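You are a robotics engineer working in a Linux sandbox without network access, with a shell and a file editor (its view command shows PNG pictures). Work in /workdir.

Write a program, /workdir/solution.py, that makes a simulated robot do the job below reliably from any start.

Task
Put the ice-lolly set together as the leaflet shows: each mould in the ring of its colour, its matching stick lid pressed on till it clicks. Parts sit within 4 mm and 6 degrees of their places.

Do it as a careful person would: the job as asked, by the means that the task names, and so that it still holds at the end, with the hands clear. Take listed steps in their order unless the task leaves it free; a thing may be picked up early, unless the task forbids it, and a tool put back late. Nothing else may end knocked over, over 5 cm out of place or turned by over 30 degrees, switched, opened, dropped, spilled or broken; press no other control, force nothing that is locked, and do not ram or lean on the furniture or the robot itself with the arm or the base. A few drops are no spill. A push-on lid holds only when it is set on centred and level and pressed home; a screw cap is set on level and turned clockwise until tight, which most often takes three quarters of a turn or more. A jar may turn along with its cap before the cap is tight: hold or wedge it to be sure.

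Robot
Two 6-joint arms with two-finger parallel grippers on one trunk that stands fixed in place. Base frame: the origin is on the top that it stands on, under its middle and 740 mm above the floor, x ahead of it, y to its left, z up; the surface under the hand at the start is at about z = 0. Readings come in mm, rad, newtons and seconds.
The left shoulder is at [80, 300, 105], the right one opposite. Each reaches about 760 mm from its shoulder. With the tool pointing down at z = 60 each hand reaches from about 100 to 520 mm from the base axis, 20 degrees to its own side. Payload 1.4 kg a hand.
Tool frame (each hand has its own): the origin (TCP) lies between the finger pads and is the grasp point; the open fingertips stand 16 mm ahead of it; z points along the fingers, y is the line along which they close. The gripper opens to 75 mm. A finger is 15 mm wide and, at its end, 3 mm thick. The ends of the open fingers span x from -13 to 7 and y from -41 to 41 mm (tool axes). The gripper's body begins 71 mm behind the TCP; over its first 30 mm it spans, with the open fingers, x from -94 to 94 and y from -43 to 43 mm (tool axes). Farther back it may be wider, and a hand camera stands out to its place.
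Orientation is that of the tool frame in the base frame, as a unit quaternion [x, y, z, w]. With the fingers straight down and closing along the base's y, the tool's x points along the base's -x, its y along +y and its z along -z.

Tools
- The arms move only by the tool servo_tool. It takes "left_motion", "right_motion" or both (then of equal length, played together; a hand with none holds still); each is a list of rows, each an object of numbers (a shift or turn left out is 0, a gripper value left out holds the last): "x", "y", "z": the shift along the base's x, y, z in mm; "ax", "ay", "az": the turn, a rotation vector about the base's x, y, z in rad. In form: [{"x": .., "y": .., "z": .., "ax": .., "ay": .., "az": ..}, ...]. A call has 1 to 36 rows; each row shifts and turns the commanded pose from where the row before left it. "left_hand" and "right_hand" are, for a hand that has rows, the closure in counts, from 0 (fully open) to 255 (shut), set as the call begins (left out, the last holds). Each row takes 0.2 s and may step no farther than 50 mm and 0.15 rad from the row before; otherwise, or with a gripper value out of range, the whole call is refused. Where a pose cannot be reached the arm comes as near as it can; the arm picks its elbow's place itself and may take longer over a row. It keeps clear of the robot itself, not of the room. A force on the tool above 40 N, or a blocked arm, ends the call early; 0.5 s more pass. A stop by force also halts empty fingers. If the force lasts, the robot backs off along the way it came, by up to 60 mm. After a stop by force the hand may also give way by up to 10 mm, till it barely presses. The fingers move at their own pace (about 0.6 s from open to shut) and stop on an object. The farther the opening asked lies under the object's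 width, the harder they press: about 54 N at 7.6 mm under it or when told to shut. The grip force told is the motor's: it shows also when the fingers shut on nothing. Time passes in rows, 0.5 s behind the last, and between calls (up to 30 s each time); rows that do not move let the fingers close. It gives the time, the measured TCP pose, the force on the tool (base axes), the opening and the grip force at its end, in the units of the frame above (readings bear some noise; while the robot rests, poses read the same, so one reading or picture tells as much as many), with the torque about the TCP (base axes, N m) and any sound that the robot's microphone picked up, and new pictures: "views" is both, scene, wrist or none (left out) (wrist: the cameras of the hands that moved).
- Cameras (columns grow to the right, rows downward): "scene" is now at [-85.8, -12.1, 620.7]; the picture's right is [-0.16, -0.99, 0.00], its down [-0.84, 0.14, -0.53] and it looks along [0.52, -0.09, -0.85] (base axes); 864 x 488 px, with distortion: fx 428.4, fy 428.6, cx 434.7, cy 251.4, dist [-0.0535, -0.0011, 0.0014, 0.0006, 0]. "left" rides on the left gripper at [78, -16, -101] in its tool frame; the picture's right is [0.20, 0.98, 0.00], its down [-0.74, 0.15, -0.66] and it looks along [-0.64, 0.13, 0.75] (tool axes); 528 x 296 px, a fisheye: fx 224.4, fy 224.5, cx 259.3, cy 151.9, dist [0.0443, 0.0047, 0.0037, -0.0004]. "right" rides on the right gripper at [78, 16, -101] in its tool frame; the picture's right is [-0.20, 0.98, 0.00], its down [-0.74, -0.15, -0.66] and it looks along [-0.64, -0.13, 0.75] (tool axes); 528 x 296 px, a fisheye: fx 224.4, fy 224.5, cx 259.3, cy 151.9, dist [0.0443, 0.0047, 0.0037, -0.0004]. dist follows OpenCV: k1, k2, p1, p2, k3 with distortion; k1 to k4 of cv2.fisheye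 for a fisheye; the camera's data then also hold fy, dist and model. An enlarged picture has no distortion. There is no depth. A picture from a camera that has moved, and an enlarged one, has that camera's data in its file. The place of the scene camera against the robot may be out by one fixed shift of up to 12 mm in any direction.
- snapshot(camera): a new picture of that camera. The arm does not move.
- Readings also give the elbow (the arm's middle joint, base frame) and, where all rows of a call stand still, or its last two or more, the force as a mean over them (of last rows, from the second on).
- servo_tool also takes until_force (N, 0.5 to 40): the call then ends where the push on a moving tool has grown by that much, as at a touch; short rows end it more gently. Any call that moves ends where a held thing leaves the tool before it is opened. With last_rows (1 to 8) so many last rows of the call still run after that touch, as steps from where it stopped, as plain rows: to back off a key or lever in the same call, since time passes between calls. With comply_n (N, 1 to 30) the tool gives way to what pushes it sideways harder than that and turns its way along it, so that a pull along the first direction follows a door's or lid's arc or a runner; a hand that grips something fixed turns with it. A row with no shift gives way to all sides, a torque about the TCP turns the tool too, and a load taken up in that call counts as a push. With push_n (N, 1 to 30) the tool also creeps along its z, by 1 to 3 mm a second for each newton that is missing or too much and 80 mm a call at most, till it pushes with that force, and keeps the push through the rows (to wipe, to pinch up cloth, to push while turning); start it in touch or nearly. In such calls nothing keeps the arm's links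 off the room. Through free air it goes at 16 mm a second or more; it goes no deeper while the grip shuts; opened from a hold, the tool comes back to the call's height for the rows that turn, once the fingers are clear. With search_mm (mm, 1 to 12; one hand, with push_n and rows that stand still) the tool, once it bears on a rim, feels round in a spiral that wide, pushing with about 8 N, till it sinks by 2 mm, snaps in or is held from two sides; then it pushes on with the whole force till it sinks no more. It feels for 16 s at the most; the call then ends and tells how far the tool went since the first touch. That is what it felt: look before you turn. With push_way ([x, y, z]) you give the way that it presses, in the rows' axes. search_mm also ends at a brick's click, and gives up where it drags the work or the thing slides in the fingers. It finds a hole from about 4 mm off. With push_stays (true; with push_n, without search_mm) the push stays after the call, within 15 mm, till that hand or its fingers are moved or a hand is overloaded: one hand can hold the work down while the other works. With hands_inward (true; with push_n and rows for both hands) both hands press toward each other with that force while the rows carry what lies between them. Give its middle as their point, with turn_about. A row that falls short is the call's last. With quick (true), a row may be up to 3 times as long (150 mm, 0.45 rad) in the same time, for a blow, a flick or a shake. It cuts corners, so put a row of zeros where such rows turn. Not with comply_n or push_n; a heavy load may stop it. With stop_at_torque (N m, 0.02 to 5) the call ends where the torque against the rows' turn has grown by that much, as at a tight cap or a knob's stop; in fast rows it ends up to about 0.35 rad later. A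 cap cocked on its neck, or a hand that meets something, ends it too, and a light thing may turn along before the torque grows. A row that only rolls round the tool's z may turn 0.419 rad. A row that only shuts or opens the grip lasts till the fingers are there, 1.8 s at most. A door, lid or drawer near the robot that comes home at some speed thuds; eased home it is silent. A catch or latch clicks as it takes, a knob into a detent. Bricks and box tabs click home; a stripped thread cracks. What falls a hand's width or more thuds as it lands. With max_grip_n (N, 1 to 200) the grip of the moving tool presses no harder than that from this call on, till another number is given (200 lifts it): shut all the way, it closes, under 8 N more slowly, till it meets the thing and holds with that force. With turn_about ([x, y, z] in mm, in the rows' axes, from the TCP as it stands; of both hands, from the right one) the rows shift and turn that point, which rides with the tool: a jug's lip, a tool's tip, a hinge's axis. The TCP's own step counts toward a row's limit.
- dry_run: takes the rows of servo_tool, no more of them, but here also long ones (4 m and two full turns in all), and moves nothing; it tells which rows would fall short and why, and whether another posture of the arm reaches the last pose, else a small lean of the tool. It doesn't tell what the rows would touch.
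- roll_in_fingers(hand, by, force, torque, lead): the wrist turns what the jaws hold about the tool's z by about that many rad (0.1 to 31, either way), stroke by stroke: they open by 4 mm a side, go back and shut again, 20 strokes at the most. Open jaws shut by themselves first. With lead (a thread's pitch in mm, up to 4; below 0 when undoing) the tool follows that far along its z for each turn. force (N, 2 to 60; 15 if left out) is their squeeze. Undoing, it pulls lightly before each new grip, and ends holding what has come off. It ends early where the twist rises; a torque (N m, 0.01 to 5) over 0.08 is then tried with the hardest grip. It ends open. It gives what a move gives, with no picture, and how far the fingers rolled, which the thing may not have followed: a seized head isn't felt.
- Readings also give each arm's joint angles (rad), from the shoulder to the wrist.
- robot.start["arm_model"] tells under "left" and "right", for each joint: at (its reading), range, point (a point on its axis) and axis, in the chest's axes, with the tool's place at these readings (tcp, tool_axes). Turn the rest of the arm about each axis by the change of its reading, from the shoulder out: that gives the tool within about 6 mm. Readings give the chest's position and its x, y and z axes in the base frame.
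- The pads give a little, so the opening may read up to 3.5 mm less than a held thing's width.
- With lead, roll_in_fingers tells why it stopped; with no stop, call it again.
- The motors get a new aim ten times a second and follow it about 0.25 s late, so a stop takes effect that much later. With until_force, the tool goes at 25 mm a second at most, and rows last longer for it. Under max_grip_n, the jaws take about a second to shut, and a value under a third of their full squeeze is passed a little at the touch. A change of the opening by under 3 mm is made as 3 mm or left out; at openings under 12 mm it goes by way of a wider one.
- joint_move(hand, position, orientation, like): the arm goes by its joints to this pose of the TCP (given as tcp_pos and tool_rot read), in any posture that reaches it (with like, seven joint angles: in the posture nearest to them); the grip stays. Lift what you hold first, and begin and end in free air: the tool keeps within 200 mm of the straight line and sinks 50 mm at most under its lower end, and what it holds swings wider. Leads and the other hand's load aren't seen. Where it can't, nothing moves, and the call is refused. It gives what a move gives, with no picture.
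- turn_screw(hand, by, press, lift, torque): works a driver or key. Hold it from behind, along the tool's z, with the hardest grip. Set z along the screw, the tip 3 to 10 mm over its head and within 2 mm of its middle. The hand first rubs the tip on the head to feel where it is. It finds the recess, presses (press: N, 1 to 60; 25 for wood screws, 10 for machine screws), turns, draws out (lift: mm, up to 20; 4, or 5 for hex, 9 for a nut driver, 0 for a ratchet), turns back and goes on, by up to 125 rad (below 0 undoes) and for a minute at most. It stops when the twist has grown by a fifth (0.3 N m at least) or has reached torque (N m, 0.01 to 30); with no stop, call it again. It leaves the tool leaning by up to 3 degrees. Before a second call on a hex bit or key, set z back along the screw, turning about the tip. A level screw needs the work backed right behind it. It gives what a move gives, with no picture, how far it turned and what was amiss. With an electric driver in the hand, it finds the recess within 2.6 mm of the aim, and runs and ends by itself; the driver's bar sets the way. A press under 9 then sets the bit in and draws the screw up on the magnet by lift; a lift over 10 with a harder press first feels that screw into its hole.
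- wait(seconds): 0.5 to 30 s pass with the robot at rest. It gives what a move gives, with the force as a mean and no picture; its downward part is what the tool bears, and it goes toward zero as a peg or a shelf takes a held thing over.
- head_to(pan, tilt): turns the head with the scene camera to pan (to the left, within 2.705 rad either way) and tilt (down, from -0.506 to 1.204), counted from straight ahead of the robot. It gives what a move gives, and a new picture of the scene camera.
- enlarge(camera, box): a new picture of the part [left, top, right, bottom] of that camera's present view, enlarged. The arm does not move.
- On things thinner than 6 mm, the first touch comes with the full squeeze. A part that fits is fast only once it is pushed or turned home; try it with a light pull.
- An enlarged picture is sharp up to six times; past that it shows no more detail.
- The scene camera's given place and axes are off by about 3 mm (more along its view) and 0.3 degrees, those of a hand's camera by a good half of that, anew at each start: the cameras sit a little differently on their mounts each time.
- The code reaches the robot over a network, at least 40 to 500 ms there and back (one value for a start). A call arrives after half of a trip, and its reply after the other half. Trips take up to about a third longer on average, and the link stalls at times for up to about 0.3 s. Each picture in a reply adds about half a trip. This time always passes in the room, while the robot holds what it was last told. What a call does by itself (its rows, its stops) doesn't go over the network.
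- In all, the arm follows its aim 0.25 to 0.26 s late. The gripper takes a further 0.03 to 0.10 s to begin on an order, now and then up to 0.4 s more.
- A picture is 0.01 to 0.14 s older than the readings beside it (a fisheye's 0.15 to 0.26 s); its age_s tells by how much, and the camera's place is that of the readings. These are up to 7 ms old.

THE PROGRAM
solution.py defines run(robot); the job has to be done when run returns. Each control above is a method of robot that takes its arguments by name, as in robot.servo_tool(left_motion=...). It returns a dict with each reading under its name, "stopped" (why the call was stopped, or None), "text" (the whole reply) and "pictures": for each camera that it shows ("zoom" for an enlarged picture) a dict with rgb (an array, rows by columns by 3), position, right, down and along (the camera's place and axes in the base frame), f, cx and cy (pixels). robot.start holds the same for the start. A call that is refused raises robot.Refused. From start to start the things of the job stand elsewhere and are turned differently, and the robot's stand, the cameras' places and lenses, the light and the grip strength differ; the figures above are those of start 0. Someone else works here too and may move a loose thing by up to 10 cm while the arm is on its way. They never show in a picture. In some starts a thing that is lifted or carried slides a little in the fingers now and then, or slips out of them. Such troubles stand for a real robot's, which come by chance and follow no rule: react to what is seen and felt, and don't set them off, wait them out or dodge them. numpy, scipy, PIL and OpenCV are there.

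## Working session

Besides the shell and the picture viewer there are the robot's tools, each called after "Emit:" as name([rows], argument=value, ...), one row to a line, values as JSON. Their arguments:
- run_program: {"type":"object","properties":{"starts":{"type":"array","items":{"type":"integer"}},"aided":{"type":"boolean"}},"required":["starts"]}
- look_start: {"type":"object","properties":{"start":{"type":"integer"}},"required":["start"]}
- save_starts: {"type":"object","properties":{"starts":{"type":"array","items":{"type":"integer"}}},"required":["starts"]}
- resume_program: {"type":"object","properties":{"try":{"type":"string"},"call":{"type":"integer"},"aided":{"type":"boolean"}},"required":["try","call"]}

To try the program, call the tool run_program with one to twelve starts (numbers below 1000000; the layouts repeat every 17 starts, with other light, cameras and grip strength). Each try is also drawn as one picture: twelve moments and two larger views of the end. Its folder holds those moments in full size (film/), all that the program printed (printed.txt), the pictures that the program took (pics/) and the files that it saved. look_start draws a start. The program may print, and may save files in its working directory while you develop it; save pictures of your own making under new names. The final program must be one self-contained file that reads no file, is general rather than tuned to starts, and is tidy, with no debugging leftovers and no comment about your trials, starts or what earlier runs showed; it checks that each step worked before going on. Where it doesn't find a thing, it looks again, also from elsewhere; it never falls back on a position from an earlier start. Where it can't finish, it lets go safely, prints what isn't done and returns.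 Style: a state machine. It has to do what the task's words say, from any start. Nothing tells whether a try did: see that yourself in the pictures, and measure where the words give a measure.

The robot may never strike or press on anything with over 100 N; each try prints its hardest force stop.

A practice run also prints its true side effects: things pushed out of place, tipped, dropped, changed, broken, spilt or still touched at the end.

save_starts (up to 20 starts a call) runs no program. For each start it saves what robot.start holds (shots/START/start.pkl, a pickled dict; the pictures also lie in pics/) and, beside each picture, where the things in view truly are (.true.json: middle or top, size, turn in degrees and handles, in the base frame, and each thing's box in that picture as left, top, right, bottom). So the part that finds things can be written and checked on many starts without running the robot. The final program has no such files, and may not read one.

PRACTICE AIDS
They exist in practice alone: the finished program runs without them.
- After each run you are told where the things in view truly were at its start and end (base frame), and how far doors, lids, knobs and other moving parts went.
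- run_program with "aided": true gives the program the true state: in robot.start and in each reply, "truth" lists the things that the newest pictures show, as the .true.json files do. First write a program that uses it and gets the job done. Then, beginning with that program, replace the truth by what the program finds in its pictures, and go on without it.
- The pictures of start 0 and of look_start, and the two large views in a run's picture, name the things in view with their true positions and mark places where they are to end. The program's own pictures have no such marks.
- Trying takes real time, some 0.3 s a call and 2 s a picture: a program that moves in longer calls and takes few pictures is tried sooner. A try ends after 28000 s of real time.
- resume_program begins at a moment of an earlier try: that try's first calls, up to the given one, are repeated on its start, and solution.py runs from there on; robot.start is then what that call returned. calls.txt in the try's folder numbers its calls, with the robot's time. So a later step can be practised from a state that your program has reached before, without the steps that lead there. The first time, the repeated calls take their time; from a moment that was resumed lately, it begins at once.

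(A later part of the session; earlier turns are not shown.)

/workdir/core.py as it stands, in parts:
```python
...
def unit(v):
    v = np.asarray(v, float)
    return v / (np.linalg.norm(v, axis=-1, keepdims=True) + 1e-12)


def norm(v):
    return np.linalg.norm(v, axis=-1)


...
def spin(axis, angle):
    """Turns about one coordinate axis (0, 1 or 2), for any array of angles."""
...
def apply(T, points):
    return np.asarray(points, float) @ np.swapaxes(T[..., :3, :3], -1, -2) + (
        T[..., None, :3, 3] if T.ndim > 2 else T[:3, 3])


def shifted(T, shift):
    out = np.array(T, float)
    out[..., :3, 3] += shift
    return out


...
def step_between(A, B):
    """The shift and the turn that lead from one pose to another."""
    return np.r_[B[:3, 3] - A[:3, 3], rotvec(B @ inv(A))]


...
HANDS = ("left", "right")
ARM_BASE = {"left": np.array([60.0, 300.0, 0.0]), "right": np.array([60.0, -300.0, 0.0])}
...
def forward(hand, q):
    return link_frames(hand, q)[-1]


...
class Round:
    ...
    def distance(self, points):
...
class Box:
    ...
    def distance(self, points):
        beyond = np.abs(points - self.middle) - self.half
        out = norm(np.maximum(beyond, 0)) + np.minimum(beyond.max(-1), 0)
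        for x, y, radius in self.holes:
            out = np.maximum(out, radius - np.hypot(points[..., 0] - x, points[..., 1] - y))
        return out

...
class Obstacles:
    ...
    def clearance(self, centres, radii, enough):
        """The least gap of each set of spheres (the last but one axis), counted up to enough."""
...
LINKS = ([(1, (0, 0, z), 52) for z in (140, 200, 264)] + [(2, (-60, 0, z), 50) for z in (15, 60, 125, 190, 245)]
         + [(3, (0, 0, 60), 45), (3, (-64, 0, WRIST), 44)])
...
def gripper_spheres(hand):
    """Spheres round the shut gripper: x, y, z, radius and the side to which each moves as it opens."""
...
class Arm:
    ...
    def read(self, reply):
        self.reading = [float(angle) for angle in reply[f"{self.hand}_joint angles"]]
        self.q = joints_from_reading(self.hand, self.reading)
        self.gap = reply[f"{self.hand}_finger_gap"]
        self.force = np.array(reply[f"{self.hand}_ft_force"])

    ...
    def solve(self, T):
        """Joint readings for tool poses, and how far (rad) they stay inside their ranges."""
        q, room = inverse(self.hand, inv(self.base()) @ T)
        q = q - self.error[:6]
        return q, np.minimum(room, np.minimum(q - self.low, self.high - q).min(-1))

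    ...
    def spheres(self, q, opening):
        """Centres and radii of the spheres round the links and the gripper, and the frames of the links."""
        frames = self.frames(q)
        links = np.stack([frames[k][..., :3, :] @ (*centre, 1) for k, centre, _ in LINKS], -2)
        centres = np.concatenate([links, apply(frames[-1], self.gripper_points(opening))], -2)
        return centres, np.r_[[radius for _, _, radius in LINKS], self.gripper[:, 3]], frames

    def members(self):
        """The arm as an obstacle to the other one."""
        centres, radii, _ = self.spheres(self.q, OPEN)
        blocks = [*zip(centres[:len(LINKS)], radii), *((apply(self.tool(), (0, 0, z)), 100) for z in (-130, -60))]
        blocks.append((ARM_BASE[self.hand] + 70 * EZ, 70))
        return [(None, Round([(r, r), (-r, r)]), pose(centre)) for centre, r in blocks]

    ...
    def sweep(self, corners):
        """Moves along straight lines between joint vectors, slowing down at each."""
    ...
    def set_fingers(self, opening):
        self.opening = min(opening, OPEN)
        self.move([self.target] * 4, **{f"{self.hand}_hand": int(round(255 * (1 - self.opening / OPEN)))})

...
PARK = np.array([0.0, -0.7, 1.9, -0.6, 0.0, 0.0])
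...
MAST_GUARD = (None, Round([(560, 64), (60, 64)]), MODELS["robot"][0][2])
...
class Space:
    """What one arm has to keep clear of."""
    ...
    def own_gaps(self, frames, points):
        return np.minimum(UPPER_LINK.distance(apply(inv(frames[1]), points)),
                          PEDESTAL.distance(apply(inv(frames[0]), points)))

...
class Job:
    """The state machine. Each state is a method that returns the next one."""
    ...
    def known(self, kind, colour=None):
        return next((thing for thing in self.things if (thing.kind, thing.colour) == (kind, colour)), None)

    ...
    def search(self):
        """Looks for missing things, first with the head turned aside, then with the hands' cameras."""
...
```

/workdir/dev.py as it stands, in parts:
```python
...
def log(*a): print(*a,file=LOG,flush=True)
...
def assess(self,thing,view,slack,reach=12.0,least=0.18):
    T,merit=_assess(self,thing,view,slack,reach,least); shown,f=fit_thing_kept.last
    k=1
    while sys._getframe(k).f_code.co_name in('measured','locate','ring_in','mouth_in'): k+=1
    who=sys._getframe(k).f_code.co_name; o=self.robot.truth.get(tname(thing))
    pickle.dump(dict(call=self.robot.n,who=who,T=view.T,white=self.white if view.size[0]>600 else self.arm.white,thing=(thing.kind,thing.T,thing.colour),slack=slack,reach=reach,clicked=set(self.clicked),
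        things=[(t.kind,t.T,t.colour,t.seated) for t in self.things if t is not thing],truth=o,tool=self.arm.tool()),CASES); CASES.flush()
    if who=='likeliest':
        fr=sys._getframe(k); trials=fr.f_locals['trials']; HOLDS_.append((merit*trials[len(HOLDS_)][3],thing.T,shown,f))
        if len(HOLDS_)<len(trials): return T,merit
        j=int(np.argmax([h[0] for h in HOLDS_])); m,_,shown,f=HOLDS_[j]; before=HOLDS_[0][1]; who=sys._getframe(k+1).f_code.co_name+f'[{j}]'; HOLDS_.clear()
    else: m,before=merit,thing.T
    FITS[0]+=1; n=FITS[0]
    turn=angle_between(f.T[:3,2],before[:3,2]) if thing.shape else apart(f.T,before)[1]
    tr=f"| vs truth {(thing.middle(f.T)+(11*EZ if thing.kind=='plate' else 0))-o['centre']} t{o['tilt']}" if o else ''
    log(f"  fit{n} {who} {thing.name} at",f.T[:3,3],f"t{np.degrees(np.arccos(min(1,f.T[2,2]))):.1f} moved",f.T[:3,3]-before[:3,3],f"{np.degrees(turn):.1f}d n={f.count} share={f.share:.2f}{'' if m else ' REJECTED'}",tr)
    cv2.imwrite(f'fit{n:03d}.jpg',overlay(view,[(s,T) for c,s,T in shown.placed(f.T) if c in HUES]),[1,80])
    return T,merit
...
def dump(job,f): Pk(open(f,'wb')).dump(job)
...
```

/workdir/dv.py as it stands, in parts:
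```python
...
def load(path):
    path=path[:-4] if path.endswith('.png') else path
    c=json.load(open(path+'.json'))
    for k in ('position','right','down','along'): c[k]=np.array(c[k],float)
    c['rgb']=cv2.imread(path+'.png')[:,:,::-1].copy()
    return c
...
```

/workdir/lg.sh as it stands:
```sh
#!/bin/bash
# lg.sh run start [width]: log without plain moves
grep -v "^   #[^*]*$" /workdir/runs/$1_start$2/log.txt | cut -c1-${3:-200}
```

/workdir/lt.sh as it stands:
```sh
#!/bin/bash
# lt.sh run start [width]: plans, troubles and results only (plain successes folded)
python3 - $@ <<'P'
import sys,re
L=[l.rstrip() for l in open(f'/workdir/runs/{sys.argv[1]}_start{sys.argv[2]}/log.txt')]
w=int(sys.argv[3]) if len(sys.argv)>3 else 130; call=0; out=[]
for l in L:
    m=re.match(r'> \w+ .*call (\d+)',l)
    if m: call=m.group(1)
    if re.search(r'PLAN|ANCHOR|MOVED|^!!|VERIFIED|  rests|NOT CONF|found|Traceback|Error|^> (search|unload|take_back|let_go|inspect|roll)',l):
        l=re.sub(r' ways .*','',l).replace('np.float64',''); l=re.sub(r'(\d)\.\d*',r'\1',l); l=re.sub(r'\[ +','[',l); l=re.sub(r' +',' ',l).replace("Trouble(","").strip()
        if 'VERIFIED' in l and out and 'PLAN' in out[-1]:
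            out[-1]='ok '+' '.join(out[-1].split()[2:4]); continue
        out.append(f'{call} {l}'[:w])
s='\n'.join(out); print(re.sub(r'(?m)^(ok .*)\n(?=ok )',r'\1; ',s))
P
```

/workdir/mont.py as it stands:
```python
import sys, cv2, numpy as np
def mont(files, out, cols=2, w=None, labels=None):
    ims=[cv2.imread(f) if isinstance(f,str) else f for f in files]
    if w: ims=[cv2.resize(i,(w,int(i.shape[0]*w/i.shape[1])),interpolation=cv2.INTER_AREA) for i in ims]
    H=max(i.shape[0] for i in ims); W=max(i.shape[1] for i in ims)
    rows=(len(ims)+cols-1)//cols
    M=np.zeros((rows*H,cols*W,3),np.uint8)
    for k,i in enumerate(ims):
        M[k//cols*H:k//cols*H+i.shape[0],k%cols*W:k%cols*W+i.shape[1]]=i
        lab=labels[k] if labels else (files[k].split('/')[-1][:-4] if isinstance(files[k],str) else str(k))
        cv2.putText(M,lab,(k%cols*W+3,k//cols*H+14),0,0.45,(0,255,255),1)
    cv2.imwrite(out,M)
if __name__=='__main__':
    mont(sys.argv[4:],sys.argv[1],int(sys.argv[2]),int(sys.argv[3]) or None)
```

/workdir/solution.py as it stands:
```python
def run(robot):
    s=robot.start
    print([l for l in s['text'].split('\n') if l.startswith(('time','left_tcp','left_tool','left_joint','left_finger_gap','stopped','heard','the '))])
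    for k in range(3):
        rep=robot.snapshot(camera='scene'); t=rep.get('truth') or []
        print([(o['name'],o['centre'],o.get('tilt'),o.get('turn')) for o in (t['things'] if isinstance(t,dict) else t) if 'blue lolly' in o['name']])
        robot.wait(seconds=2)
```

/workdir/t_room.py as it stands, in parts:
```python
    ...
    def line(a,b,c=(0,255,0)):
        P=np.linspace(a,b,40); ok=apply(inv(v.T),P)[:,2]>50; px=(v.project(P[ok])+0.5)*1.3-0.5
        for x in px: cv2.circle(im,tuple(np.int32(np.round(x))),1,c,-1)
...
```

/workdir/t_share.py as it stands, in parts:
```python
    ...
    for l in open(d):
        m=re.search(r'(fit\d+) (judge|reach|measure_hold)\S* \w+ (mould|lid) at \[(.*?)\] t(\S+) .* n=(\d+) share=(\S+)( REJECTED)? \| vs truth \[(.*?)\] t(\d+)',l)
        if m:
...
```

View /workdir/v/a.png

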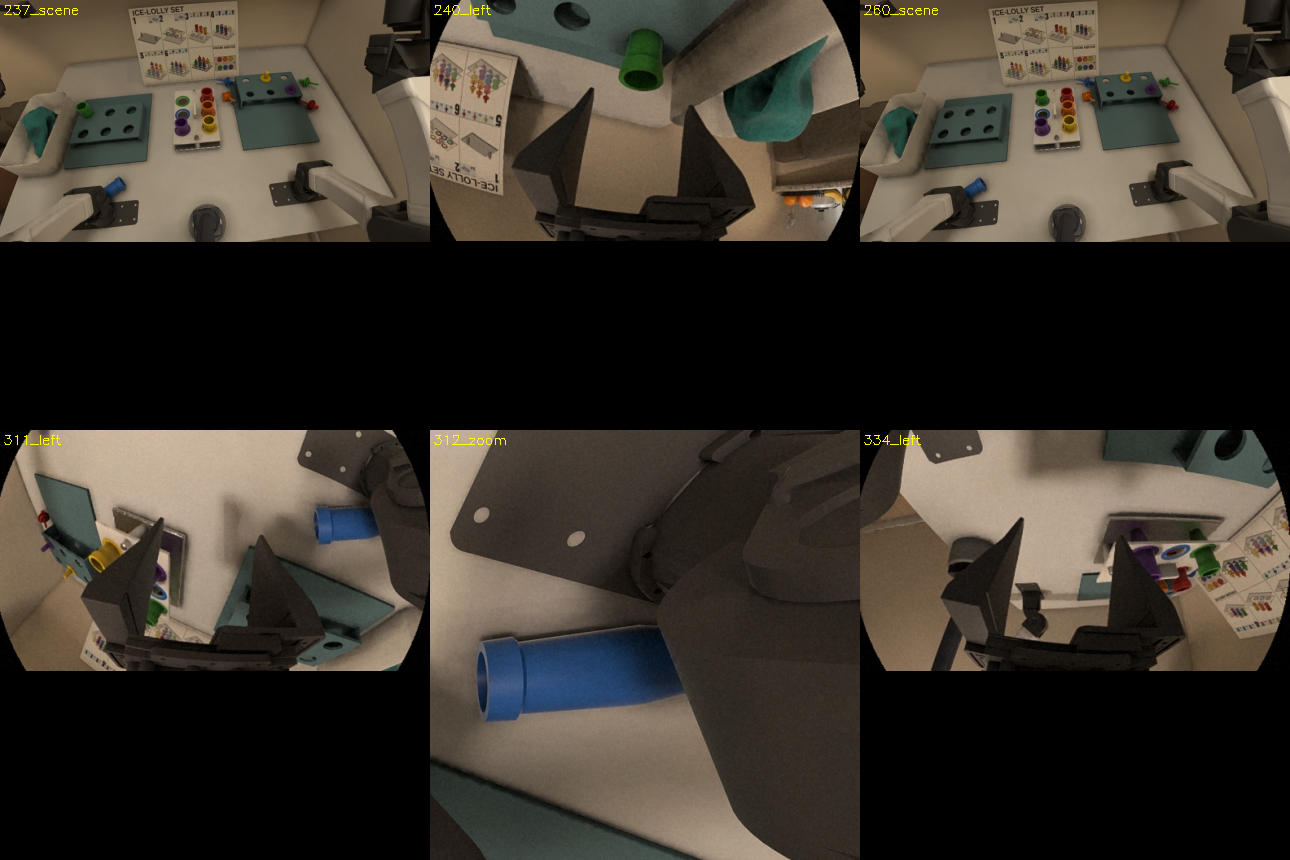

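Emit:
resume_program(try="runs/055_start195", call=190, aided=true)

```text
start 195: the program ran to its end; ended at 404 s after 6 calls; force stops 0; side effects: lo blue is still touched; picture: runs/058_start195/film.png
truly, at the start (base frame, mm): steel lolly stand middle [361.0, 7.0, 34.0], turned 179.0 degrees; white rack plate middle [265.0, -237.0, 25.0], turned -93.0 degrees; green lolly mould middle [415.0, 405.0, 51.0], turned -90.0 degrees; purple lolly mould middle [511.0, 402.0, 51.0], turned 68.0 degrees; orange lolly mould middle [395.0, 186.0, 51.0], turned -150.0 degrees; yellow lolly mould middle [330.0, 405.0, 51.0], turned -90.0 degrees; red lolly mould middle [258.0, 380.0, 51.0], turned 118.0 degrees; blue lolly mould middle [619.0, 269.0, 18.0], turned -100.0 degrees; blue stick lid middle [543.0, -129.0, 24.0], turned -30.0 degrees; yellow stick lid middle [497.0, -285.0, 56.0], turned -90.0 degrees; red stick lid middle [376.0, -439.0, 24.0], turned -102.0 degrees; orange stick lid middle [450.0, -129.0, 24.0], turned 52.0 degrees; green stick lid middle [494.0, -485.0, 24.0], turned -83.0 degrees; purple stick lid middle [422.0, -365.0, 56.0], turned -90.0 degrees; left mould board middle [375.0, 325.0, 22.0], turned -90.0 degrees; right mould board middle [375.0, -285.0, 32.0], turned -90.0 degrees
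truly, at the end (base frame, mm): steel lolly stand middle [361.0, 7.0, 34.0], turned 179.0 degrees; white rack plate middle [360.0, 7.0, 67.0], turned 179.0 degrees; green lolly mould middle [415.0, 405.0, 51.0], turned -90.0 degrees; purple lolly mould middle [298.0, 53.0, 55.0], turned 9.0 degrees; orange lolly mould middle [360.0, -38.0, 55.0], turned 166.0 degrees; yellow lolly mould middle [295.0, -36.0, 55.0], turned -135.0 degrees; red lolly mould middle [423.0, -41.0, 55.0], turned -4.0 degrees; blue lolly mould middle [126.0, 286.0, 19.0], turned -12.0 degrees; blue stick lid middle [543.0, -129.0, 24.0], turned -30.0 degrees; yellow stick lid middle [497.0, -285.0, 56.0], turned -90.0 degrees; red stick lid middle [376.0, -439.0, 24.0], turned -102.0 degrees; orange stick lid middle [450.0, -129.0, 24.0], turned 52.0 degrees; green stick lid middle [494.0, -485.0, 24.0], turned -83.0 degrees; purple stick lid middle [422.0, -365.0, 56.0], turned -90.0 degrees; left mould board middle [375.0, 325.0, 22.0], turned -90.0 degrees; washing basket middle [355.0, 555.0, 45.0], turned 180.0 degrees
['time: 396.3', 'left_tcp_pos: [195.0, 427.1, 104.6]', 'left_tool_rot: [0.078, 0.988, 0.131, 0.01]', 'left_finger_gap: 0.0', 'left_joint angles: [-0.422, -0.365, 0.0, 2.229, 1.133, 1.791, -0.597]', 'stopped in row 15 (left hand): the held thing left the tool; the commanded pose is now the measured one']
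[('blue lolly mould', [198.0, 361.0, 21.0], 77, None)]
[('blue lolly mould', [126.0, 286.0, 19.0], 86, None)]
[('blue lolly mould', [126.0, 286.0, 19.0], 86, None)]
```

```bash
cd /workdir
cat > x_fresh.py <<'E'
import sys
sys.path.insert(0,'/workdir')
import dev, core
class Fresh:
    def __init__(s,robot):
        s.r=robot; s.Refused=robot.Refused
        for h in core.HANDS: robot.servo_tool(**{h+'_motion':[{}]*3,h+'_hand':0})
        s.start=dict(robot.wait(seconds=1)); s.start['pictures']={c:robot.snapshot(camera=c)['pictures'][c] for c in ('left','right','scene')}
    def __getattr__(s,n): return getattr(s.r,n)
COLOUR={'195':'blue','198':'yellow'}
def run(robot):
    import os
    colour=COLOUR[os.getcwd()[-3:]]
    init=core.Job.__init__
    def make(self,r): init(self,r); self.had_plate=True
    core.Job.__init__=make
    def stop(job,name):
        m=job.known('mould',colour)
        return name=='verify' and m and m.seated or sum(job.carries.values())>MOST or job.troubles>5
    dev.STOP=stop
    dev.run(Fresh(robot))
MOST=4
E
cp x_fresh.py solution.py
cat > t_drop.py <<'E'
import glob,re,json,numpy as np,sys
from core import *
for f in sorted(glob.glob('runs/0[3-9]*/log.txt')):
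    L=open(f).read().split('\n'); tr=f.replace('log','track')
    try: T=[json.loads(l) for l in open(tr)]
    except: continue
    k=-1; part=None
    for i,l in enumerate(L):
        m=re.match(r'> \w+ (\w+ (mould|lid)|plate)',l)
        if m: part=m.group(1)
        if re.match(r'   #\d+ t',l):
            k+=1
            if 'left the tool' in l and k<len(T) and part:
                h,who,_,q0,qc,q=T[k][:6]; p=forward(h,np.array(q))[:3,3]
                nx=next((x for x in L[i:i+80] if x.startswith('  found '+part)),None)
                if nx:
                    e=np.array([float(x) for x in re.search(r'\[(.*?)\]',nx).group(1).split()])
                    print(f[5:-8],part[-5:],who,p.round().astype(int),'->',e.round().astype(int),'d %.0f'%norm((e-p)[:2]))
E
python3 t_drop.py > v/drops.txt; wc -l v/drops.txt; for k in mould lid; do grep "$k" v/drops.txt | awk '{print $NF}' | sort -n | tr '\n' ' '; echo; done; grep mould v/drops.txt | awk '$NF>90'
```

```text
31 v/drops.txt
1 4 30 33 34 38 46 57 62 62 70 87 119 147 182 219 
10 14 20 29 31 32 36 38 39 49 75 75 87 87 115 
041_start116 mould sweep [421 182 185] -> [517 251  19] d 119
042_start127 mould sweep [443 104 165] -> [558 195  24] d 147
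042_start127 mould sweep [ 507 -293  490] -> [ 593 -494   20] d 219
054_start178 mould sweep [156 400 124] -> [117 223  20] d 182
```

Emit:
resume_program(try="runs/055_start195", call=192, aided=true)

```text
start 195: the program ran to its end; ended at 759 s after 176 calls; force stops 0; side effects: none; picture: runs/059_start195/film.png
truly, at the start (base frame, mm): steel lolly stand middle [361.0, 7.0, 34.0], turned 179.0 degrees; white rack plate middle [265.0, -237.0, 25.0], turned -93.0 degrees; green lolly mould middle [415.0, 405.0, 51.0], turned -90.0 degrees; purple lolly mould middle [511.0, 402.0, 51.0], turned 68.0 degrees; orange lolly mould middle [395.0, 186.0, 51.0], turned -150.0 degrees; yellow lolly mould middle [330.0, 405.0, 51.0], turned -90.0 degrees; red lolly mould middle [258.0, 380.0, 51.0], turned 118.0 degrees; blue lolly mould middle [619.0, 269.0, 18.0], turned -100.0 degrees; blue stick lid middle [543.0, -129.0, 24.0], turned -30.0 degrees; yellow stick lid middle [497.0, -285.0, 56.0], turned -90.0 degrees; red stick lid middle [376.0, -439.0, 24.0], turned -102.0 degrees; orange stick lid middle [450.0, -129.0, 24.0], turned 52.0 degrees; green stick lid middle [494.0, -485.0, 24.0], turned -83.0 degrees; purple stick lid middle [422.0, -365.0, 56.0], turned -90.0 degrees; left mould board middle [375.0, 325.0, 22.0], turned -90.0 degrees; right mould board middle [375.0, -285.0, 32.0], turned -90.0 degrees
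truly, at the end (base frame, mm): steel lolly stand middle [361.0, 7.0, 34.0], turned 179.0 degrees; white rack plate middle [361.0, 6.0, 67.0], turned 179.0 degrees; green lolly mould middle [415.0, 405.0, 51.0], turned -90.0 degrees; purple lolly mould middle [490.0, 121.0, 43.0], turned 35.0 degrees; orange lolly mould middle [360.0, -39.0, 55.0], turned 163.0 degrees; yellow lolly mould middle [295.0, -37.0, 55.0], turned -135.0 degrees; red lolly mould middle [423.0, -41.0, 55.0], turned -4.0 degrees; blue lolly mould middle [385.0, 358.0, 63.0], turned -111.0 degrees; blue stick lid middle [543.0, -129.0, 24.0], turned -30.0 degrees; yellow stick lid middle [497.0, -285.0, 56.0], turned -90.0 degrees; red stick lid middle [376.0, -439.0, 24.0], turned -102.0 degrees; orange stick lid middle [450.0, -129.0, 24.0], turned 52.0 degrees; green stick lid middle [494.0, -485.0, 24.0], turned -83.0 degrees; purple stick lid middle [422.0, -365.0, 56.0], turned -90.0 degrees
calls 170 undone 9 carries 5 troubles 5 real 193s cpu 33s
```

```bash
cd /workdir && ./lt.sh 059 195 170; ./lg.sh 059 195 200 | grep -n -A22 "PLAN blue" | head -70
```

```text
0 !! begin AttributeError("'NoneType' object has no attribute 'tool'")
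61 > inspect yellow mould call 61
61 found yellow mould [338 -55 75] t86 unsure
64 > inspect yellow mould call 64
64 found yellow mould [294 -35 55] t2
68 > inspect orange mould call 68
68 found orange mould [359 -36 55] t1
71 > inspect red mould call 71
ok yellow mould
87 PLAN orange mould [359 -36 55] t1 left w42 lean 30 r0 to SEAT
95 !! seat_mould 'the orange mould cannot be made out in the hand')
114 VERIFIED orange mould [358 -39 54] t0
ok red mould
132 PLAN purple mould [299 53 54] t0 left w42 lean 30 r0 to SEAT
139 !! seat_mould 'the purple mould cannot be made out in the hand')
147 !! carry 'the purple mould cannot be made out in the hand')
156 !! carry 'the purple mould cannot be made out in the hand')
159 > unload purple mould call 159
167 rests purple mould [494 121 39] t1
170 PLAN purple mould [494 121 39] t1 left w42 lean 30 r0 to SEAT
```

```bash
cd /workdir && head -12 runs/059_start195/log.txt | cut -c1-200; grep -n "blue" runs/059_start195/log.txt | head; ls runs/059_start195/pics | head -12; python3 mont.py v/a.png 2 640 runs/059_start195/pics/*_scene.png 2>/dev/null; python3 - <<'E'
import glob
from mont import mont
f=sorted(glob.glob('/workdir/runs/059_start195/pics/*_scene.png'))[:2]; print(f); mont(f,'/workdir/v/a.png',2,640)
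E
```

```text
> begin  call 0
   #1 t415.0 l sweep 19  off [-0.1 -3.   0.3] 1.3d F [0.3, -0.5, -1.2] gap 74.8
   #2 t419.0 r sweep 17  off [ 0.1 -0.1 -0.3] 0.2d F [0.4, -0.1, -0.4] gap 75.0
!! begin AttributeError("'NoneType' object has no attribute 'tool'")
PRINT begin: 'NoneType' object has no attribute 'tool'
> recover  call 12
> survey  call 12
> choose  call 21
> audit  call 21
> check  call 21
> choose  call 22
> calibrate  call 22
231_left.json
231_left.png
232_right.json
232_right.png
233_scene.json
233_scene.png
236_scene.json
236_scene.png
237_zoom.json
237_zoom.png
238_zoom.json
238_zoom.png
['/workdir/runs/059_start195/pics/233_scene.png', '/workdir/runs/059_start195/pics/236_scene.png']
```

View /workdir/v/a.png

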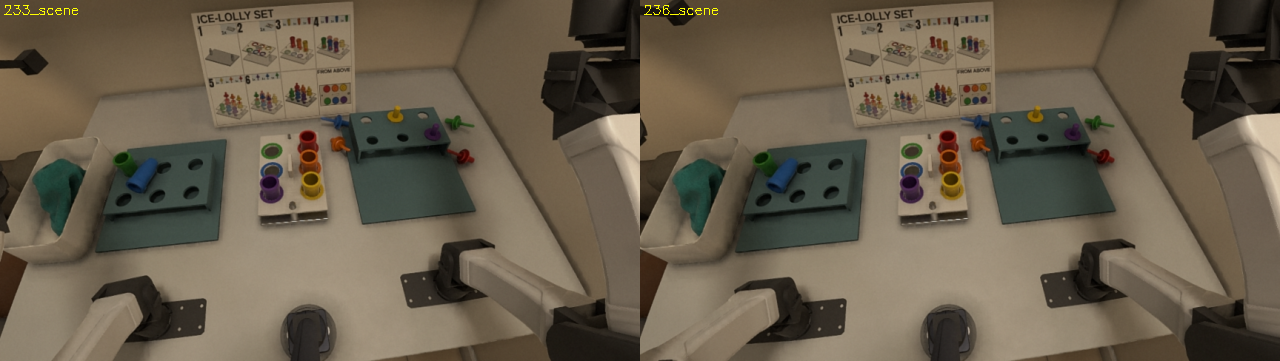

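```bash
cd /workdir && sed -i 's/truth=o,tool=self.arm.tool())/truth=o,tool=self.arm and self.arm.tool())/' dev.py && python3 - <<'E'
s=open('/workdir/x_fresh.py').read()
s=s.replace("        for h in core.HANDS:","        robot.wait(seconds=4)\n        for h in core.HANDS:")
open('/workdir/x_fresh.py','w').write(s)
E
cp x_fresh.py solution.py
```

```text
(no output)
```

Emit:
resume_program(try="runs/055_start195", call=190, aided=true)

```text
start 195: the program ran to its end; ended at 570 s after 70 calls; force stops 0; side effects: none; picture: runs/060_start195/film.png
truly, at the start (base frame, mm): steel lolly stand middle [361.0, 7.0, 34.0], turned 179.0 degrees; white rack plate middle [265.0, -237.0, 25.0], turned -93.0 degrees; green lolly mould middle [415.0, 405.0, 51.0], turned -90.0 degrees; purple lolly mould middle [511.0, 402.0, 51.0], turned 68.0 degrees; orange lolly mould middle [395.0, 186.0, 51.0], turned -150.0 degrees; yellow lolly mould middle [330.0, 405.0, 51.0], turned -90.0 degrees; red lolly mould middle [258.0, 380.0, 51.0], turned 118.0 degrees; blue lolly mould middle [619.0, 269.0, 18.0], turned -100.0 degrees; blue stick lid middle [543.0, -129.0, 24.0], turned -30.0 degrees; yellow stick lid middle [497.0, -285.0, 56.0], turned -90.0 degrees; red stick lid middle [376.0, -439.0, 24.0], turned -102.0 degrees; orange stick lid middle [450.0, -129.0, 24.0], turned 52.0 degrees; green stick lid middle [494.0, -485.0, 24.0], turned -83.0 degrees; purple stick lid middle [422.0, -365.0, 56.0], turned -90.0 degrees; left mould board middle [375.0, 325.0, 22.0], turned -90.0 degrees; right mould board middle [375.0, -285.0, 32.0], turned -90.0 degrees
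truly, at the end (base frame, mm): steel lolly stand middle [361.0, 7.0, 34.0], turned 179.0 degrees; white rack plate middle [360.0, 7.0, 67.0], turned 179.0 degrees; green lolly mould middle [415.0, 405.0, 51.0], turned -90.0 degrees; purple lolly mould middle [298.0, 53.0, 55.0], turned 9.0 degrees; orange lolly mould middle [360.0, -38.0, 55.0], turned 166.0 degrees; yellow lolly mould middle [295.0, -36.0, 55.0], turned -135.0 degrees; red lolly mould middle [423.0, -41.0, 55.0], turned -4.0 degrees; blue lolly mould middle [361.0, 54.0, 55.0], turned -79.0 degrees; blue stick lid middle [543.0, -129.0, 24.0], turned -30.0 degrees; yellow stick lid middle [497.0, -285.0, 56.0], turned -90.0 degrees; red stick lid middle [376.0, -439.0, 24.0], turned -102.0 degrees; orange stick lid middle [450.0, -129.0, 24.0], turned 52.0 degrees; green stick lid middle [494.0, -485.0, 24.0], turned -83.0 degrees; purple stick lid middle [422.0, -365.0, 56.0], turned -90.0 degrees
calls 63 undone 7 carries 1 troubles 0 real 87s cpu 21s
```

```bash
cd /workdir && ./lt.sh 060 195 170; python3 - <<'E'
import glob
from mont import mont
f=sorted(glob.glob('/workdir/runs/060_start195/pics/*_scene.png'))[:2]; print(f); mont(f,'/workdir/v/a.png',2,500)
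E
```

```text
ok blue mould
['/workdir/runs/060_start195/pics/232_scene.png', '/workdir/runs/060_start195/pics/236_scene.png']
```

View /workdir/v/a.png

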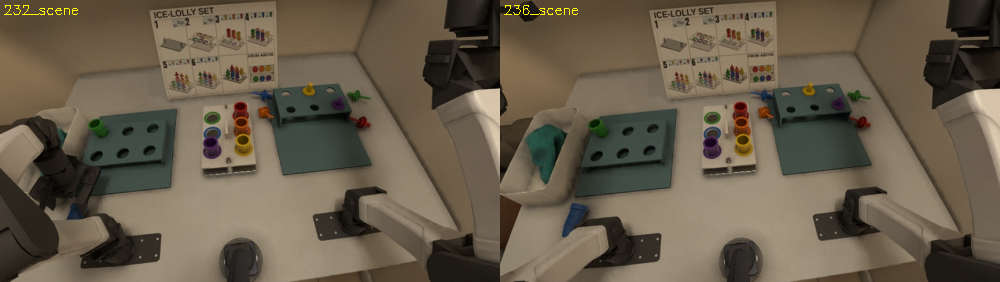

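```bash
cd /workdir && cat > x_guard.py <<'E'
import sys,re,pickle
sys.path.insert(0,'/workdir')
from core import *
def run(robot):
    L=open('log.txt','w'); rng=np.random.default_rng(1); out=[]
    arms=[Arm(robot,h) for h in HANDS]
    for arm in arms:
        raised=arm.q-(0,0.35,0,0,0,0); arm.sweep([raised,np.r_[PARK[0],raised[1:]],PARK])
    for arm,foot,n in ((arms[0],'left',110),(arms[1],'left',40)):
      hand=arm.hand; B=ARM_BASE[foot]
      home=np.array([0,-0.2,1.9,1.0,0,0]) if foot==hand else np.array([1.0,0.5,1.3,0.3,0,0])
      arm.sweep([home])
      for opening in (75,35,0):
        arm.set_fingers(opening); done=0
        while done<n:
            az=rng.uniform(-1.5,1.5); el=rng.uniform(0.05,0.75); w=np.array([np.cos(az)*np.cos(el),np.sin(az)*np.cos(el),np.sin(el)])
            R=spin(2,rng.uniform(-4,4))@spin(1,np.pi-rng.uniform(0,1.35))@spin(2,rng.uniform(-4,4))
            poses=np.array([shifted(R,B+r*w) for r in np.arange(165,58,-3.)])
            q,room=arm.solve(poses); k=int(np.argmin(np.r_[room>0.02,False]))
            if k<30: continue
            poses=poses[:k]
            centres,radii,frames=arm.spheres(q[:k],opening); H=centres[:,len(LINKS):]
            sp=Space(arm,[MAST_GUARD]+arms[0].members()[:3]*(foot!=hand))
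            own=(sp.own_gaps(frames,H)-radii[len(LINKS):]).min(-1); other=sp.obstacles.clearance(centres,radii,50)
            feet=(norm(H-B)-radii[len(LINKS):]).min(-1); j=np.argmax(feet<92)
            if own[:j+1].min()<22 or other[:j+1].min()<10 or feet[0]<115 or feet.min()>92 or (H[j,:,2]-radii[len(LINKS):]).min()<0: continue
            rows=[]; prev=arm.aim
            for T in poses: rows.append(dict(zip(("x","y","z","ax","ay","az"),step_between(prev,T).tolist()))); prev=T
            try: t=robot.dry_run(**{hand+'_motion':rows})['text']
            except Exception as e: print('refused',str(e)[:100],file=L); done+=1; continue
            m=re.search(r'\(row (\d+): ([^;]*);',t); f=int(m.group(1))-1 if m else None
            done+=1; out.append((hand,foot,opening,poses,f,t))
            print(hand,opening,f,len(poses),m and m.group(2)[-22:],'feet %.0f own %.0f'%(feet[f],own[f]) if m else '',file=L,flush=True)
      arm.sweep([PARK])
    pickle.dump(out,open('guard.pkl','wb'))
E
cp x_guard.py solution.py
```

```text
(no output)
```

Emit:
run_program(starts=[0], aided=true)

```text
start 0: the program ran to its end; ended at 155 s after 463 calls; force stops 0; side effects: none; picture: runs/061_start0/film.png
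truly, at the start (base frame, mm): steel lolly stand middle [353.0, -59.0, 34.0], turned 92.0 degrees; white rack plate middle [246.0, -367.0, 25.0], turned -111.0 degrees; green lolly mould middle [490.0, 233.0, 51.0], turned -99.0 degrees; purple lolly mould middle [415.0, 225.0, 51.0], turned -90.0 degrees; orange lolly mould middle [503.0, 124.0, 51.0], turned 50.0 degrees; yellow lolly mould middle [131.0, 140.0, 19.0], turned 90.0 degrees; red lolly mould middle [245.0, 219.0, 51.0], turned 163.0 degrees; blue lolly mould middle [498.0, 307.0, 51.0], turned -89.0 degrees; blue stick lid middle [526.0, -132.0, 24.0], turned -152.0 degrees; yellow stick lid middle [555.0, -363.0, 24.0], turned -26.0 degrees; red stick lid middle [441.0, -552.0, 24.0], turned -120.0 degrees; orange stick lid middle [414.0, -301.0, 56.0], turned -85.0 degrees; green stick lid middle [421.0, -381.0, 56.0], turned -85.0 degrees; purple stick lid middle [429.0, -460.0, 56.0], turned -85.0 degrees; left mould board middle [375.0, 225.0, 22.0], turned -90.0 degrees; small teal t-shirt middle [369.0, 449.0, 43.0], its own corners (two of the hem, then the upper outer ends) [[363.0, 514.0, 5.0], [372.0, 456.0, 5.0], [263.0, 413.0, 5.0], [444.0, 502.0, 5.0]], the middle of its top edge [347.0, 403.0, 12.0], 16% lying open
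truly, at the end (base frame, mm): steel lolly stand middle [353.0, -59.0, 34.0], turned 92.0 degrees; white rack plate middle [246.0, -367.0, 25.0], turned -111.0 degrees; green lolly mould middle [490.0, 233.0, 51.0], turned -99.0 degrees; purple lolly mould middle [415.0, 225.0, 51.0], turned -90.0 degrees; orange lolly mould middle [503.0, 124.0, 51.0], turned 50.0 degrees; yellow lolly mould middle [131.0, 140.0, 19.0], turned 90.0 degrees; red lolly mould middle [245.0, 219.0, 51.0], turned 163.0 degrees; blue lolly mould middle [498.0, 307.0, 51.0], turned -89.0 degrees; blue stick lid middle [526.0, -132.0, 24.0], turned -152.0 degrees; yellow stick lid middle [555.0, -363.0, 24.0], turned -26.0 degrees; red stick lid middle [441.0, -552.0, 24.0], turned -120.0 degrees; orange stick lid middle [414.0, -301.0, 56.0], turned -85.0 degrees; green stick lid middle [421.0, -381.0, 56.0], turned -85.0 degrees; purple stick lid middle [429.0, -460.0, 56.0], turned -85.0 degrees
```

```bash
cd /workdir && cp keep/v4.py solution.py; python3 - <<'E'
import pickle,numpy as np,collections
from core import *
D=pickle.load(open('runs/061_start0/guard.pkl','rb'))
print(len(D)); print(D[0][5][:600]); 
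L=[l.split() for l in open('runs/061_start0/log.txt')]
g=collections.defaultdict(list)
for l in L:
    if 'feet' in l: g[l[0],l[1],l[-6]+l[-5]].append(int(l[-3]))
    else: g[l[0],l[1],'none'].append(0)
for k,v in g.items(): print(k,len(v),np.percentile(v,[0,10,25,50,75,90,100]))
E
```

```text
450
left hand would fall short: row 25, 26, 27, 28, 29, 30, 31, 32, 33, 34, 35, 36 (row 25: the arm would meet the robot's body; short by 5.0 mm and 0.0 rad; no clear posture reaches the last pose from here)
('left', '75', "robot'sbody") 110 [ 27.    46.9   55.25  67.    84.5  107.   124.  ]
('left', '35', "robot'sbody") 103 [ 35.   46.   54.   68.   89.5 103.8 118. ]
('left', '35', 'none') 5 [0. 0. 0. 0. 0. 0. 0.]
('left', '35', 'theshoulder)') 2 [143.   143.1  143.25 143.5  143.75 143.9  144.  ]
('left', '0', "robot'sbody") 98 [ 44.    48.7   58.    69.    89.75 100.6  117.  ]
('left', '0', 'none') 10 [0. 0. 0. 0. 0. 0. 0.]
('left', '0', 'theshoulder)') 2 [148.  148.4 149.  150.  151.  151.6 152. ]
('right', '75', "robot'sbody") 21 [ 48.  63.  67.  90. 103. 109. 117.]
('right', '75', 'otherarm') 18 [ 41.   76.1  84.   92.5 102.5 103.  106. ]
('right', '75', 'thisposture') 1 [144. 144. 144. 144. 144. 144. 144.]
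('right', '35', "robot'sbody") 30 [ 50.    55.9   61.75  91.5  100.25 105.1  110.  ]
('right', '35', 'otherarm') 8 [ 45.    69.5   82.25  92.   107.5  118.   139.  ]
('right', '35', 'thisposture') 2 [139.  139.4 140.  141.  142.  142.6 143. ]
('right', '0', 'otherarm') 8 [43.   50.7  57.75 61.5  69.   80.7  87.  ]
('right', '0', "robot'sbody") 24 [ 46.    50.6   58.75  72.    94.   114.7  121.  ]
('right', '0', 'none') 8 [0. 0. 0. 0. 0. 0. 0.]
```

```bash
cd /workdir && cat > t_guard2.py <<'E'
import pickle,numpy as np,re
from core import *
np.set_printoptions(precision=1,suppress=True,linewidth=200)
D=pickle.load(open('runs/061_start0/guard.pkl','rb'))
B=ARM_BASE['left']
rows=[]
for hand,foot,op,poses,f,t in D:
    if f is None or "robot's body" not in t or f==0: continue
    m=re.search(r'short by ([\d.]+) mm',t); short=float(m.group(1))
    T=poses[f]; w=unit(T[:3,3]-B); rows.append((hand,op,shifted(T,w*1.5),short))
if __name__=='__main__':
    import matplotlib
E
python3 - <<'E'
import sys; sys.path.insert(0,'/workdir')
from t_guard2 import *
print(np.percentile([r[3] for r in rows],[0,25,50,75,100]))
img=np.full((640,1280,3),255,np.uint8)
col={75:(0,0,255),35:(0,160,0),0:(255,0,0)}
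for hand,op,T,s in rows:
    p=T[:3,3]-B
    cv2.circle(img,(int(320-p[1]*2),int(420-p[0]*2)),3 if hand=='left' else 5,col[op],-1 if hand=='left' else 1)
    cv2.circle(img,(int(700+np.hypot(*p[:2])*3),int(600-p[2]*4)),3 if hand=='left' else 5,col[op],-1 if hand=='left' else 1)
for r in (50,100,150): cv2.circle(img,(320,420),2*r,(0,0,0),1); cv2.line(img,(700+3*r,0),(700+3*r,640),(0,0,0)); cv2.line(img,(700,600-4*r),(1280,600-4*r),(0,0,0))
cv2.imwrite('/workdir/v/a.png',img)
E
```

```text
[3. 4. 5. 5. 6.]
```

View /workdir/v/a.png

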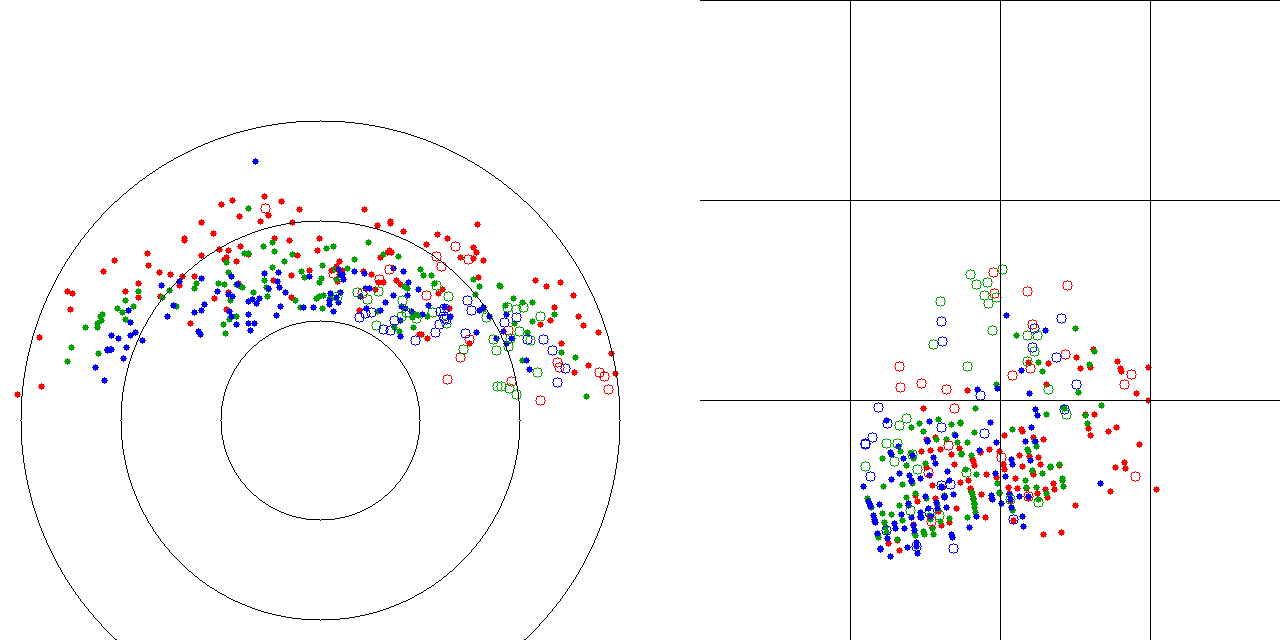

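```bash
cd /workdir && cat > t_guard3.py <<'E'
from t_guard2 import *
from scipy.optimize import least_squares
G={h:gripper_spheres(h) for h in HANDS}
def pts(hand,op,T): g=G[hand]; return apply(T,g[:,:3]+(op*g[:,4]/2)[:,None]*EY)-B, g[:,3]
P=[pts(h,op,T) for h,op,T,s in rows]
left=np.array([r[0]=='left' for r in rows])
def d(p): 
    box=Box((-p[0],-p[1],-50),(p[0],p[1],p[2])); return np.array([(box.distance(c)-r).min() for c,r in P])
for p0 in ([36,101,60,10],[36,101,30,15]):
    r=least_squares(lambda p:(d(p)-p[3])[left],p0,loss='soft_l1',f_scale=1.5); e=d(r.x)-r.x[3]
    print(r.x,np.percentile(e[left],[0,5,25,50,75,95,100]),np.percentile(e[~left],[0,5,25,50,75,95,100]))
p=r.x; box=Box((-p[0],-p[1],-50),(p[0],p[1],p[2]))
for k in np.argsort(-np.abs(e*left))[:25]:
    c,rr=P[k]; j=np.argmin(box.distance(c)-rr); print(rows[k][:2],'%.1f'%e[k],c[j],'local',G[rows[k][0]][j,:4],'tcp',rows[k][2][:3,3]-B)
E
python3 t_guard3.py
```

```text
[-6.6 60.  44.2 51. ] [-20.7 -12.9  -3.5   0.1   3.3  17.7  29. ] [-27.5 -19.3  -8.7  -3.7   0.4   3.9   5.3]
[-6.7 60.  44.1 51. ] [-20.7 -12.9  -3.6   0.1   3.3  17.7  29. ] [-27.5 -19.3  -8.6  -3.7   0.4   3.9   5.3]
('left', 75) 29.0 [80.1 -4.2 59.2] local [ -1.  -8. -31.   8.] tcp [111.8  27.9  27.7]
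('left', 75) 28.7 [74.5 25.2 17.9] local [ 5.5 -1.5 14.5  1.5] tcp [107.6  49.1  27.7]
('left', 75) 24.4 [76.1  1.5 54. ] local [ -1.   8. -31.   8.] tcp [ 98.4 -35.5  19.8]
('left', 35) 23.6 [69.4 13.2 11.1] local [ 5.5 -1.5 14.5  1.5] tcp [88.9 23.6 21.9]
('left', 75) 23.4 [69.3 30.8 19.1] local [ 5.5 -1.5 14.5  1.5] tcp [98.8 59.4 27.6]
('left', 0) 23.1 [ 68.9 -10.8  25.3] local [ 5.5  1.5 14.5  1.5] tcp [75.2 -9.4 39.5]
('left', 75) 21.7 [67.6 15.  29.3] local [ 5.5  1.5 14.5  1.5] tcp [109.2  19.5  32.2]
('left', 0) 21.6 [ 67.5 -27.2  33.8] local [-7.5 -1.5 14.5  1.5] tcp [ 74.4 -17.2  44.7]
('left', 35) 21.4 [ 72.7 -17.6  57.1] local [ -1.   8. -31.   8.] tcp [ 88.9 -24.3  21. ]
('left', 35) -20.7 [ 25.2 -24.4  15.6] local [ 5.5  1.5 14.5  1.5] tcp [ 46.  -37.3  16.4]
('left', 0) 20.3 [66.2 26.2  7.4] local [-7.5  1.5 14.5  1.5] tcp [73.9 20.7 20.8]
('left', 75) -19.8 [26.   9.4 11.1] local [ 5.5  1.5 14.5  1.5] tcp [ 54.8 -19.9  19.6]
('left', 75) -19.2 [26.6 37.4 11.5] local [ 5.5  1.5 14.5  1.5] tcp [61.3 14.  14.2]
('left', 0) 19.1 [ 65.  -24.1  18. ] local [ 5.5  1.5 14.5  1.5] tcp [ 73.1 -22.2  31.2]
('left', 35) -19.0 [ 26.8 -52.5   4.5] local [ 5.5 -1.5 14.5  1.5] tcp [ 44.4 -39.6  15.5]
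('left', 0) 18.8 [ 64.6 -13.4  17.5] local [ 5.5  1.5 14.5  1.5] tcp [ 72.7 -10.4  30.5]
('left', 75) -18.8 [ 17.9 -83.1   2. ] local [ 5.5 -1.5 14.5  1.5] tcp [ 40.6 -53.5  21.3]
('left', 35) 18.4 [64.2 23.7 33.7] local [ 5.5  1.5 14.5  1.5] tcp [86.9 28.1 41.9]
('left', 35) 18.0 [63.9 -2.7 29.2] local [ 5.5 -1.5 14.5  1.5] tcp [86.8 -6.9 36.7]
('left', 75) 17.9 [ 63.8 -20.3  35.7] local [ 5.5 -1.5 14.5  1.5] tcp [105.2 -22.3  42.2]
('left', 0) 17.8 [72.8 26.5 55.9] local [ -4.5 -11.5 -45.   11.5] tcp [71.9  5.3 14.3]
('left', 35) -17.7 [28.2 27.8 21.8] local [ 5.5 -1.5 14.5  1.5] tcp [43.4 47.1 21.5]
('left', 35) 17.5 [63.3 -6.4 36.7] local [ 5.5 -1.5 14.5  1.5] tcp [86.7 -6.5 44.2]
('left', 75) 17.3 [63.2  8.5 29.6] local [-7.5 -1.5 14.5  1.5] tcp [105.4  10.4  27.9]
('left', 35) -17.2 [ 15.8 -82.1  60.1] local [ 5.5 -1.5 14.5  1.5] tcp [  29.9 -101.2   66. ]
```

```bash
cd /workdir && cat > t_guard4.py <<'E'
from t_guard2 import *
from scipy.optimize import least_squares
TT=np.array([r[2] for r in rows]); op=np.array([r[1] for r in rows],float); left=np.array([r[0]=='left' for r in rows])
s=np.linspace(0,1,25)[:,None]
def d(p,full=False):
    a,b=p[:3],p[3:6]; line=a+s*(b-a)
    out=[]
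    for side in (-1,1):
        L=np.tile(line,(len(op),1,1)); L[...,1]=side*(L[...,1]+op[:,None]/2)
        P=np.einsum('nij,nkj->nki',TT[:,:3,:3],L)+TT[:,None,:3,3]-B
        q=np.abs(P-(p[6],0,p[7]))-(p[10],p[8],p[11]); out.append(norm(np.maximum(q,0)))
    out=np.concatenate(out,1)
    return (out.min(1)-p[9],out.argmin(1)) if full else out.min(1)-p[9]
rng=np.random.default_rng(0); best=[]
for k in range(25):
    p0=np.array([-10,5,0,-50,15,-60,0,20,60,60,1,1.])+rng.normal(0,10,12)
    r=least_squares(lambda p:d(p)[left],p0,loss='soft_l1',f_scale=1.5); best.append((r.cost,r.x))
best.sort(key=lambda b:b[0])
for c,p in best[:5]:
    e,j=d(p,True); print('%.0f'%c,p,np.percentile(e[left],[0,5,25,50,75,95,100]),np.percentile(e[~left],[0,5,25,50,75,95,100]),np.bincount(j%25,minlength=25))
E
python3 t_guard4.py
```

```text
88 [  -8.8   -5.3   -0.3  -46.9   19.6 -125.5   84.6   52.7  172.9  362.7   59.9 -362. ] [-0.7 -0.6 -0.4 -0.1  0.3  1.  13.3] [-0.7 -0.7 -0.4  0.1  6.1 17.4 26.5] [48 22 26 36 37 30 35 39 33 18 20 10 10  5  1  6  1  3  0  3  0  0  1  0  1]
1821 [  -0.    -4.1  -10.2 -132.1   24.9 -134.9    5.2   58.6   46.5   95.2  -27.6  -28.9] [-15.   -8.8  -3.7  -0.    4.5  11.6  24.8] [-29.5 -14.5  -8.1  -1.4   4.8  10.1  12.6] [295  19  16  15  10   9   8   5   4   2   0   0   0   1   1   0   0   0   0   0   0   0   0   0   0]
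1822 [  -0.3   -4.   -10.  -127.1   23.4 -132.1    4.4   58.2   47.5   92.8  -25.   -27.5] [-14.7  -9.   -3.7  -0.1   4.5  11.8  24.9] [-29.9 -14.3  -7.9  -1.5   4.9  10.1  12.2] [294  17  19  13  10   9  10   5   4   2   0   0   0   1   0   1   0   0   0   0   0   0   0   0   0]
1822 [  -0.2   -4.1  -10.  -103.3   18.2 -107.9    5.1   58.5   46.1   96.5  -28.5  -29.8] [-14.8  -8.8  -3.8   0.    4.5  11.7  24.9] [-29.5 -14.4  -8.   -1.8   4.8   9.9  12.4] [292  15  13  13  12   8   7   8   5   4   4   1   1   0   0   0   1   0   1   0   0   0   0   0   0]
1824 [ -0.2  -4.1 -10.1 -85.5  14.5 -90.9   5.2  59.   46.2  95.4 -27.8 -28.4] [-14.8  -8.8  -3.8  -0.1   4.5  11.7  24.9] [-30.  -14.5  -8.   -1.5   4.6   9.9  12.6] [291  12  11  10  10  11   7   7   4   7   5   2   4   1   1   0   0   0   0   0   1   0   1   0   0]
```

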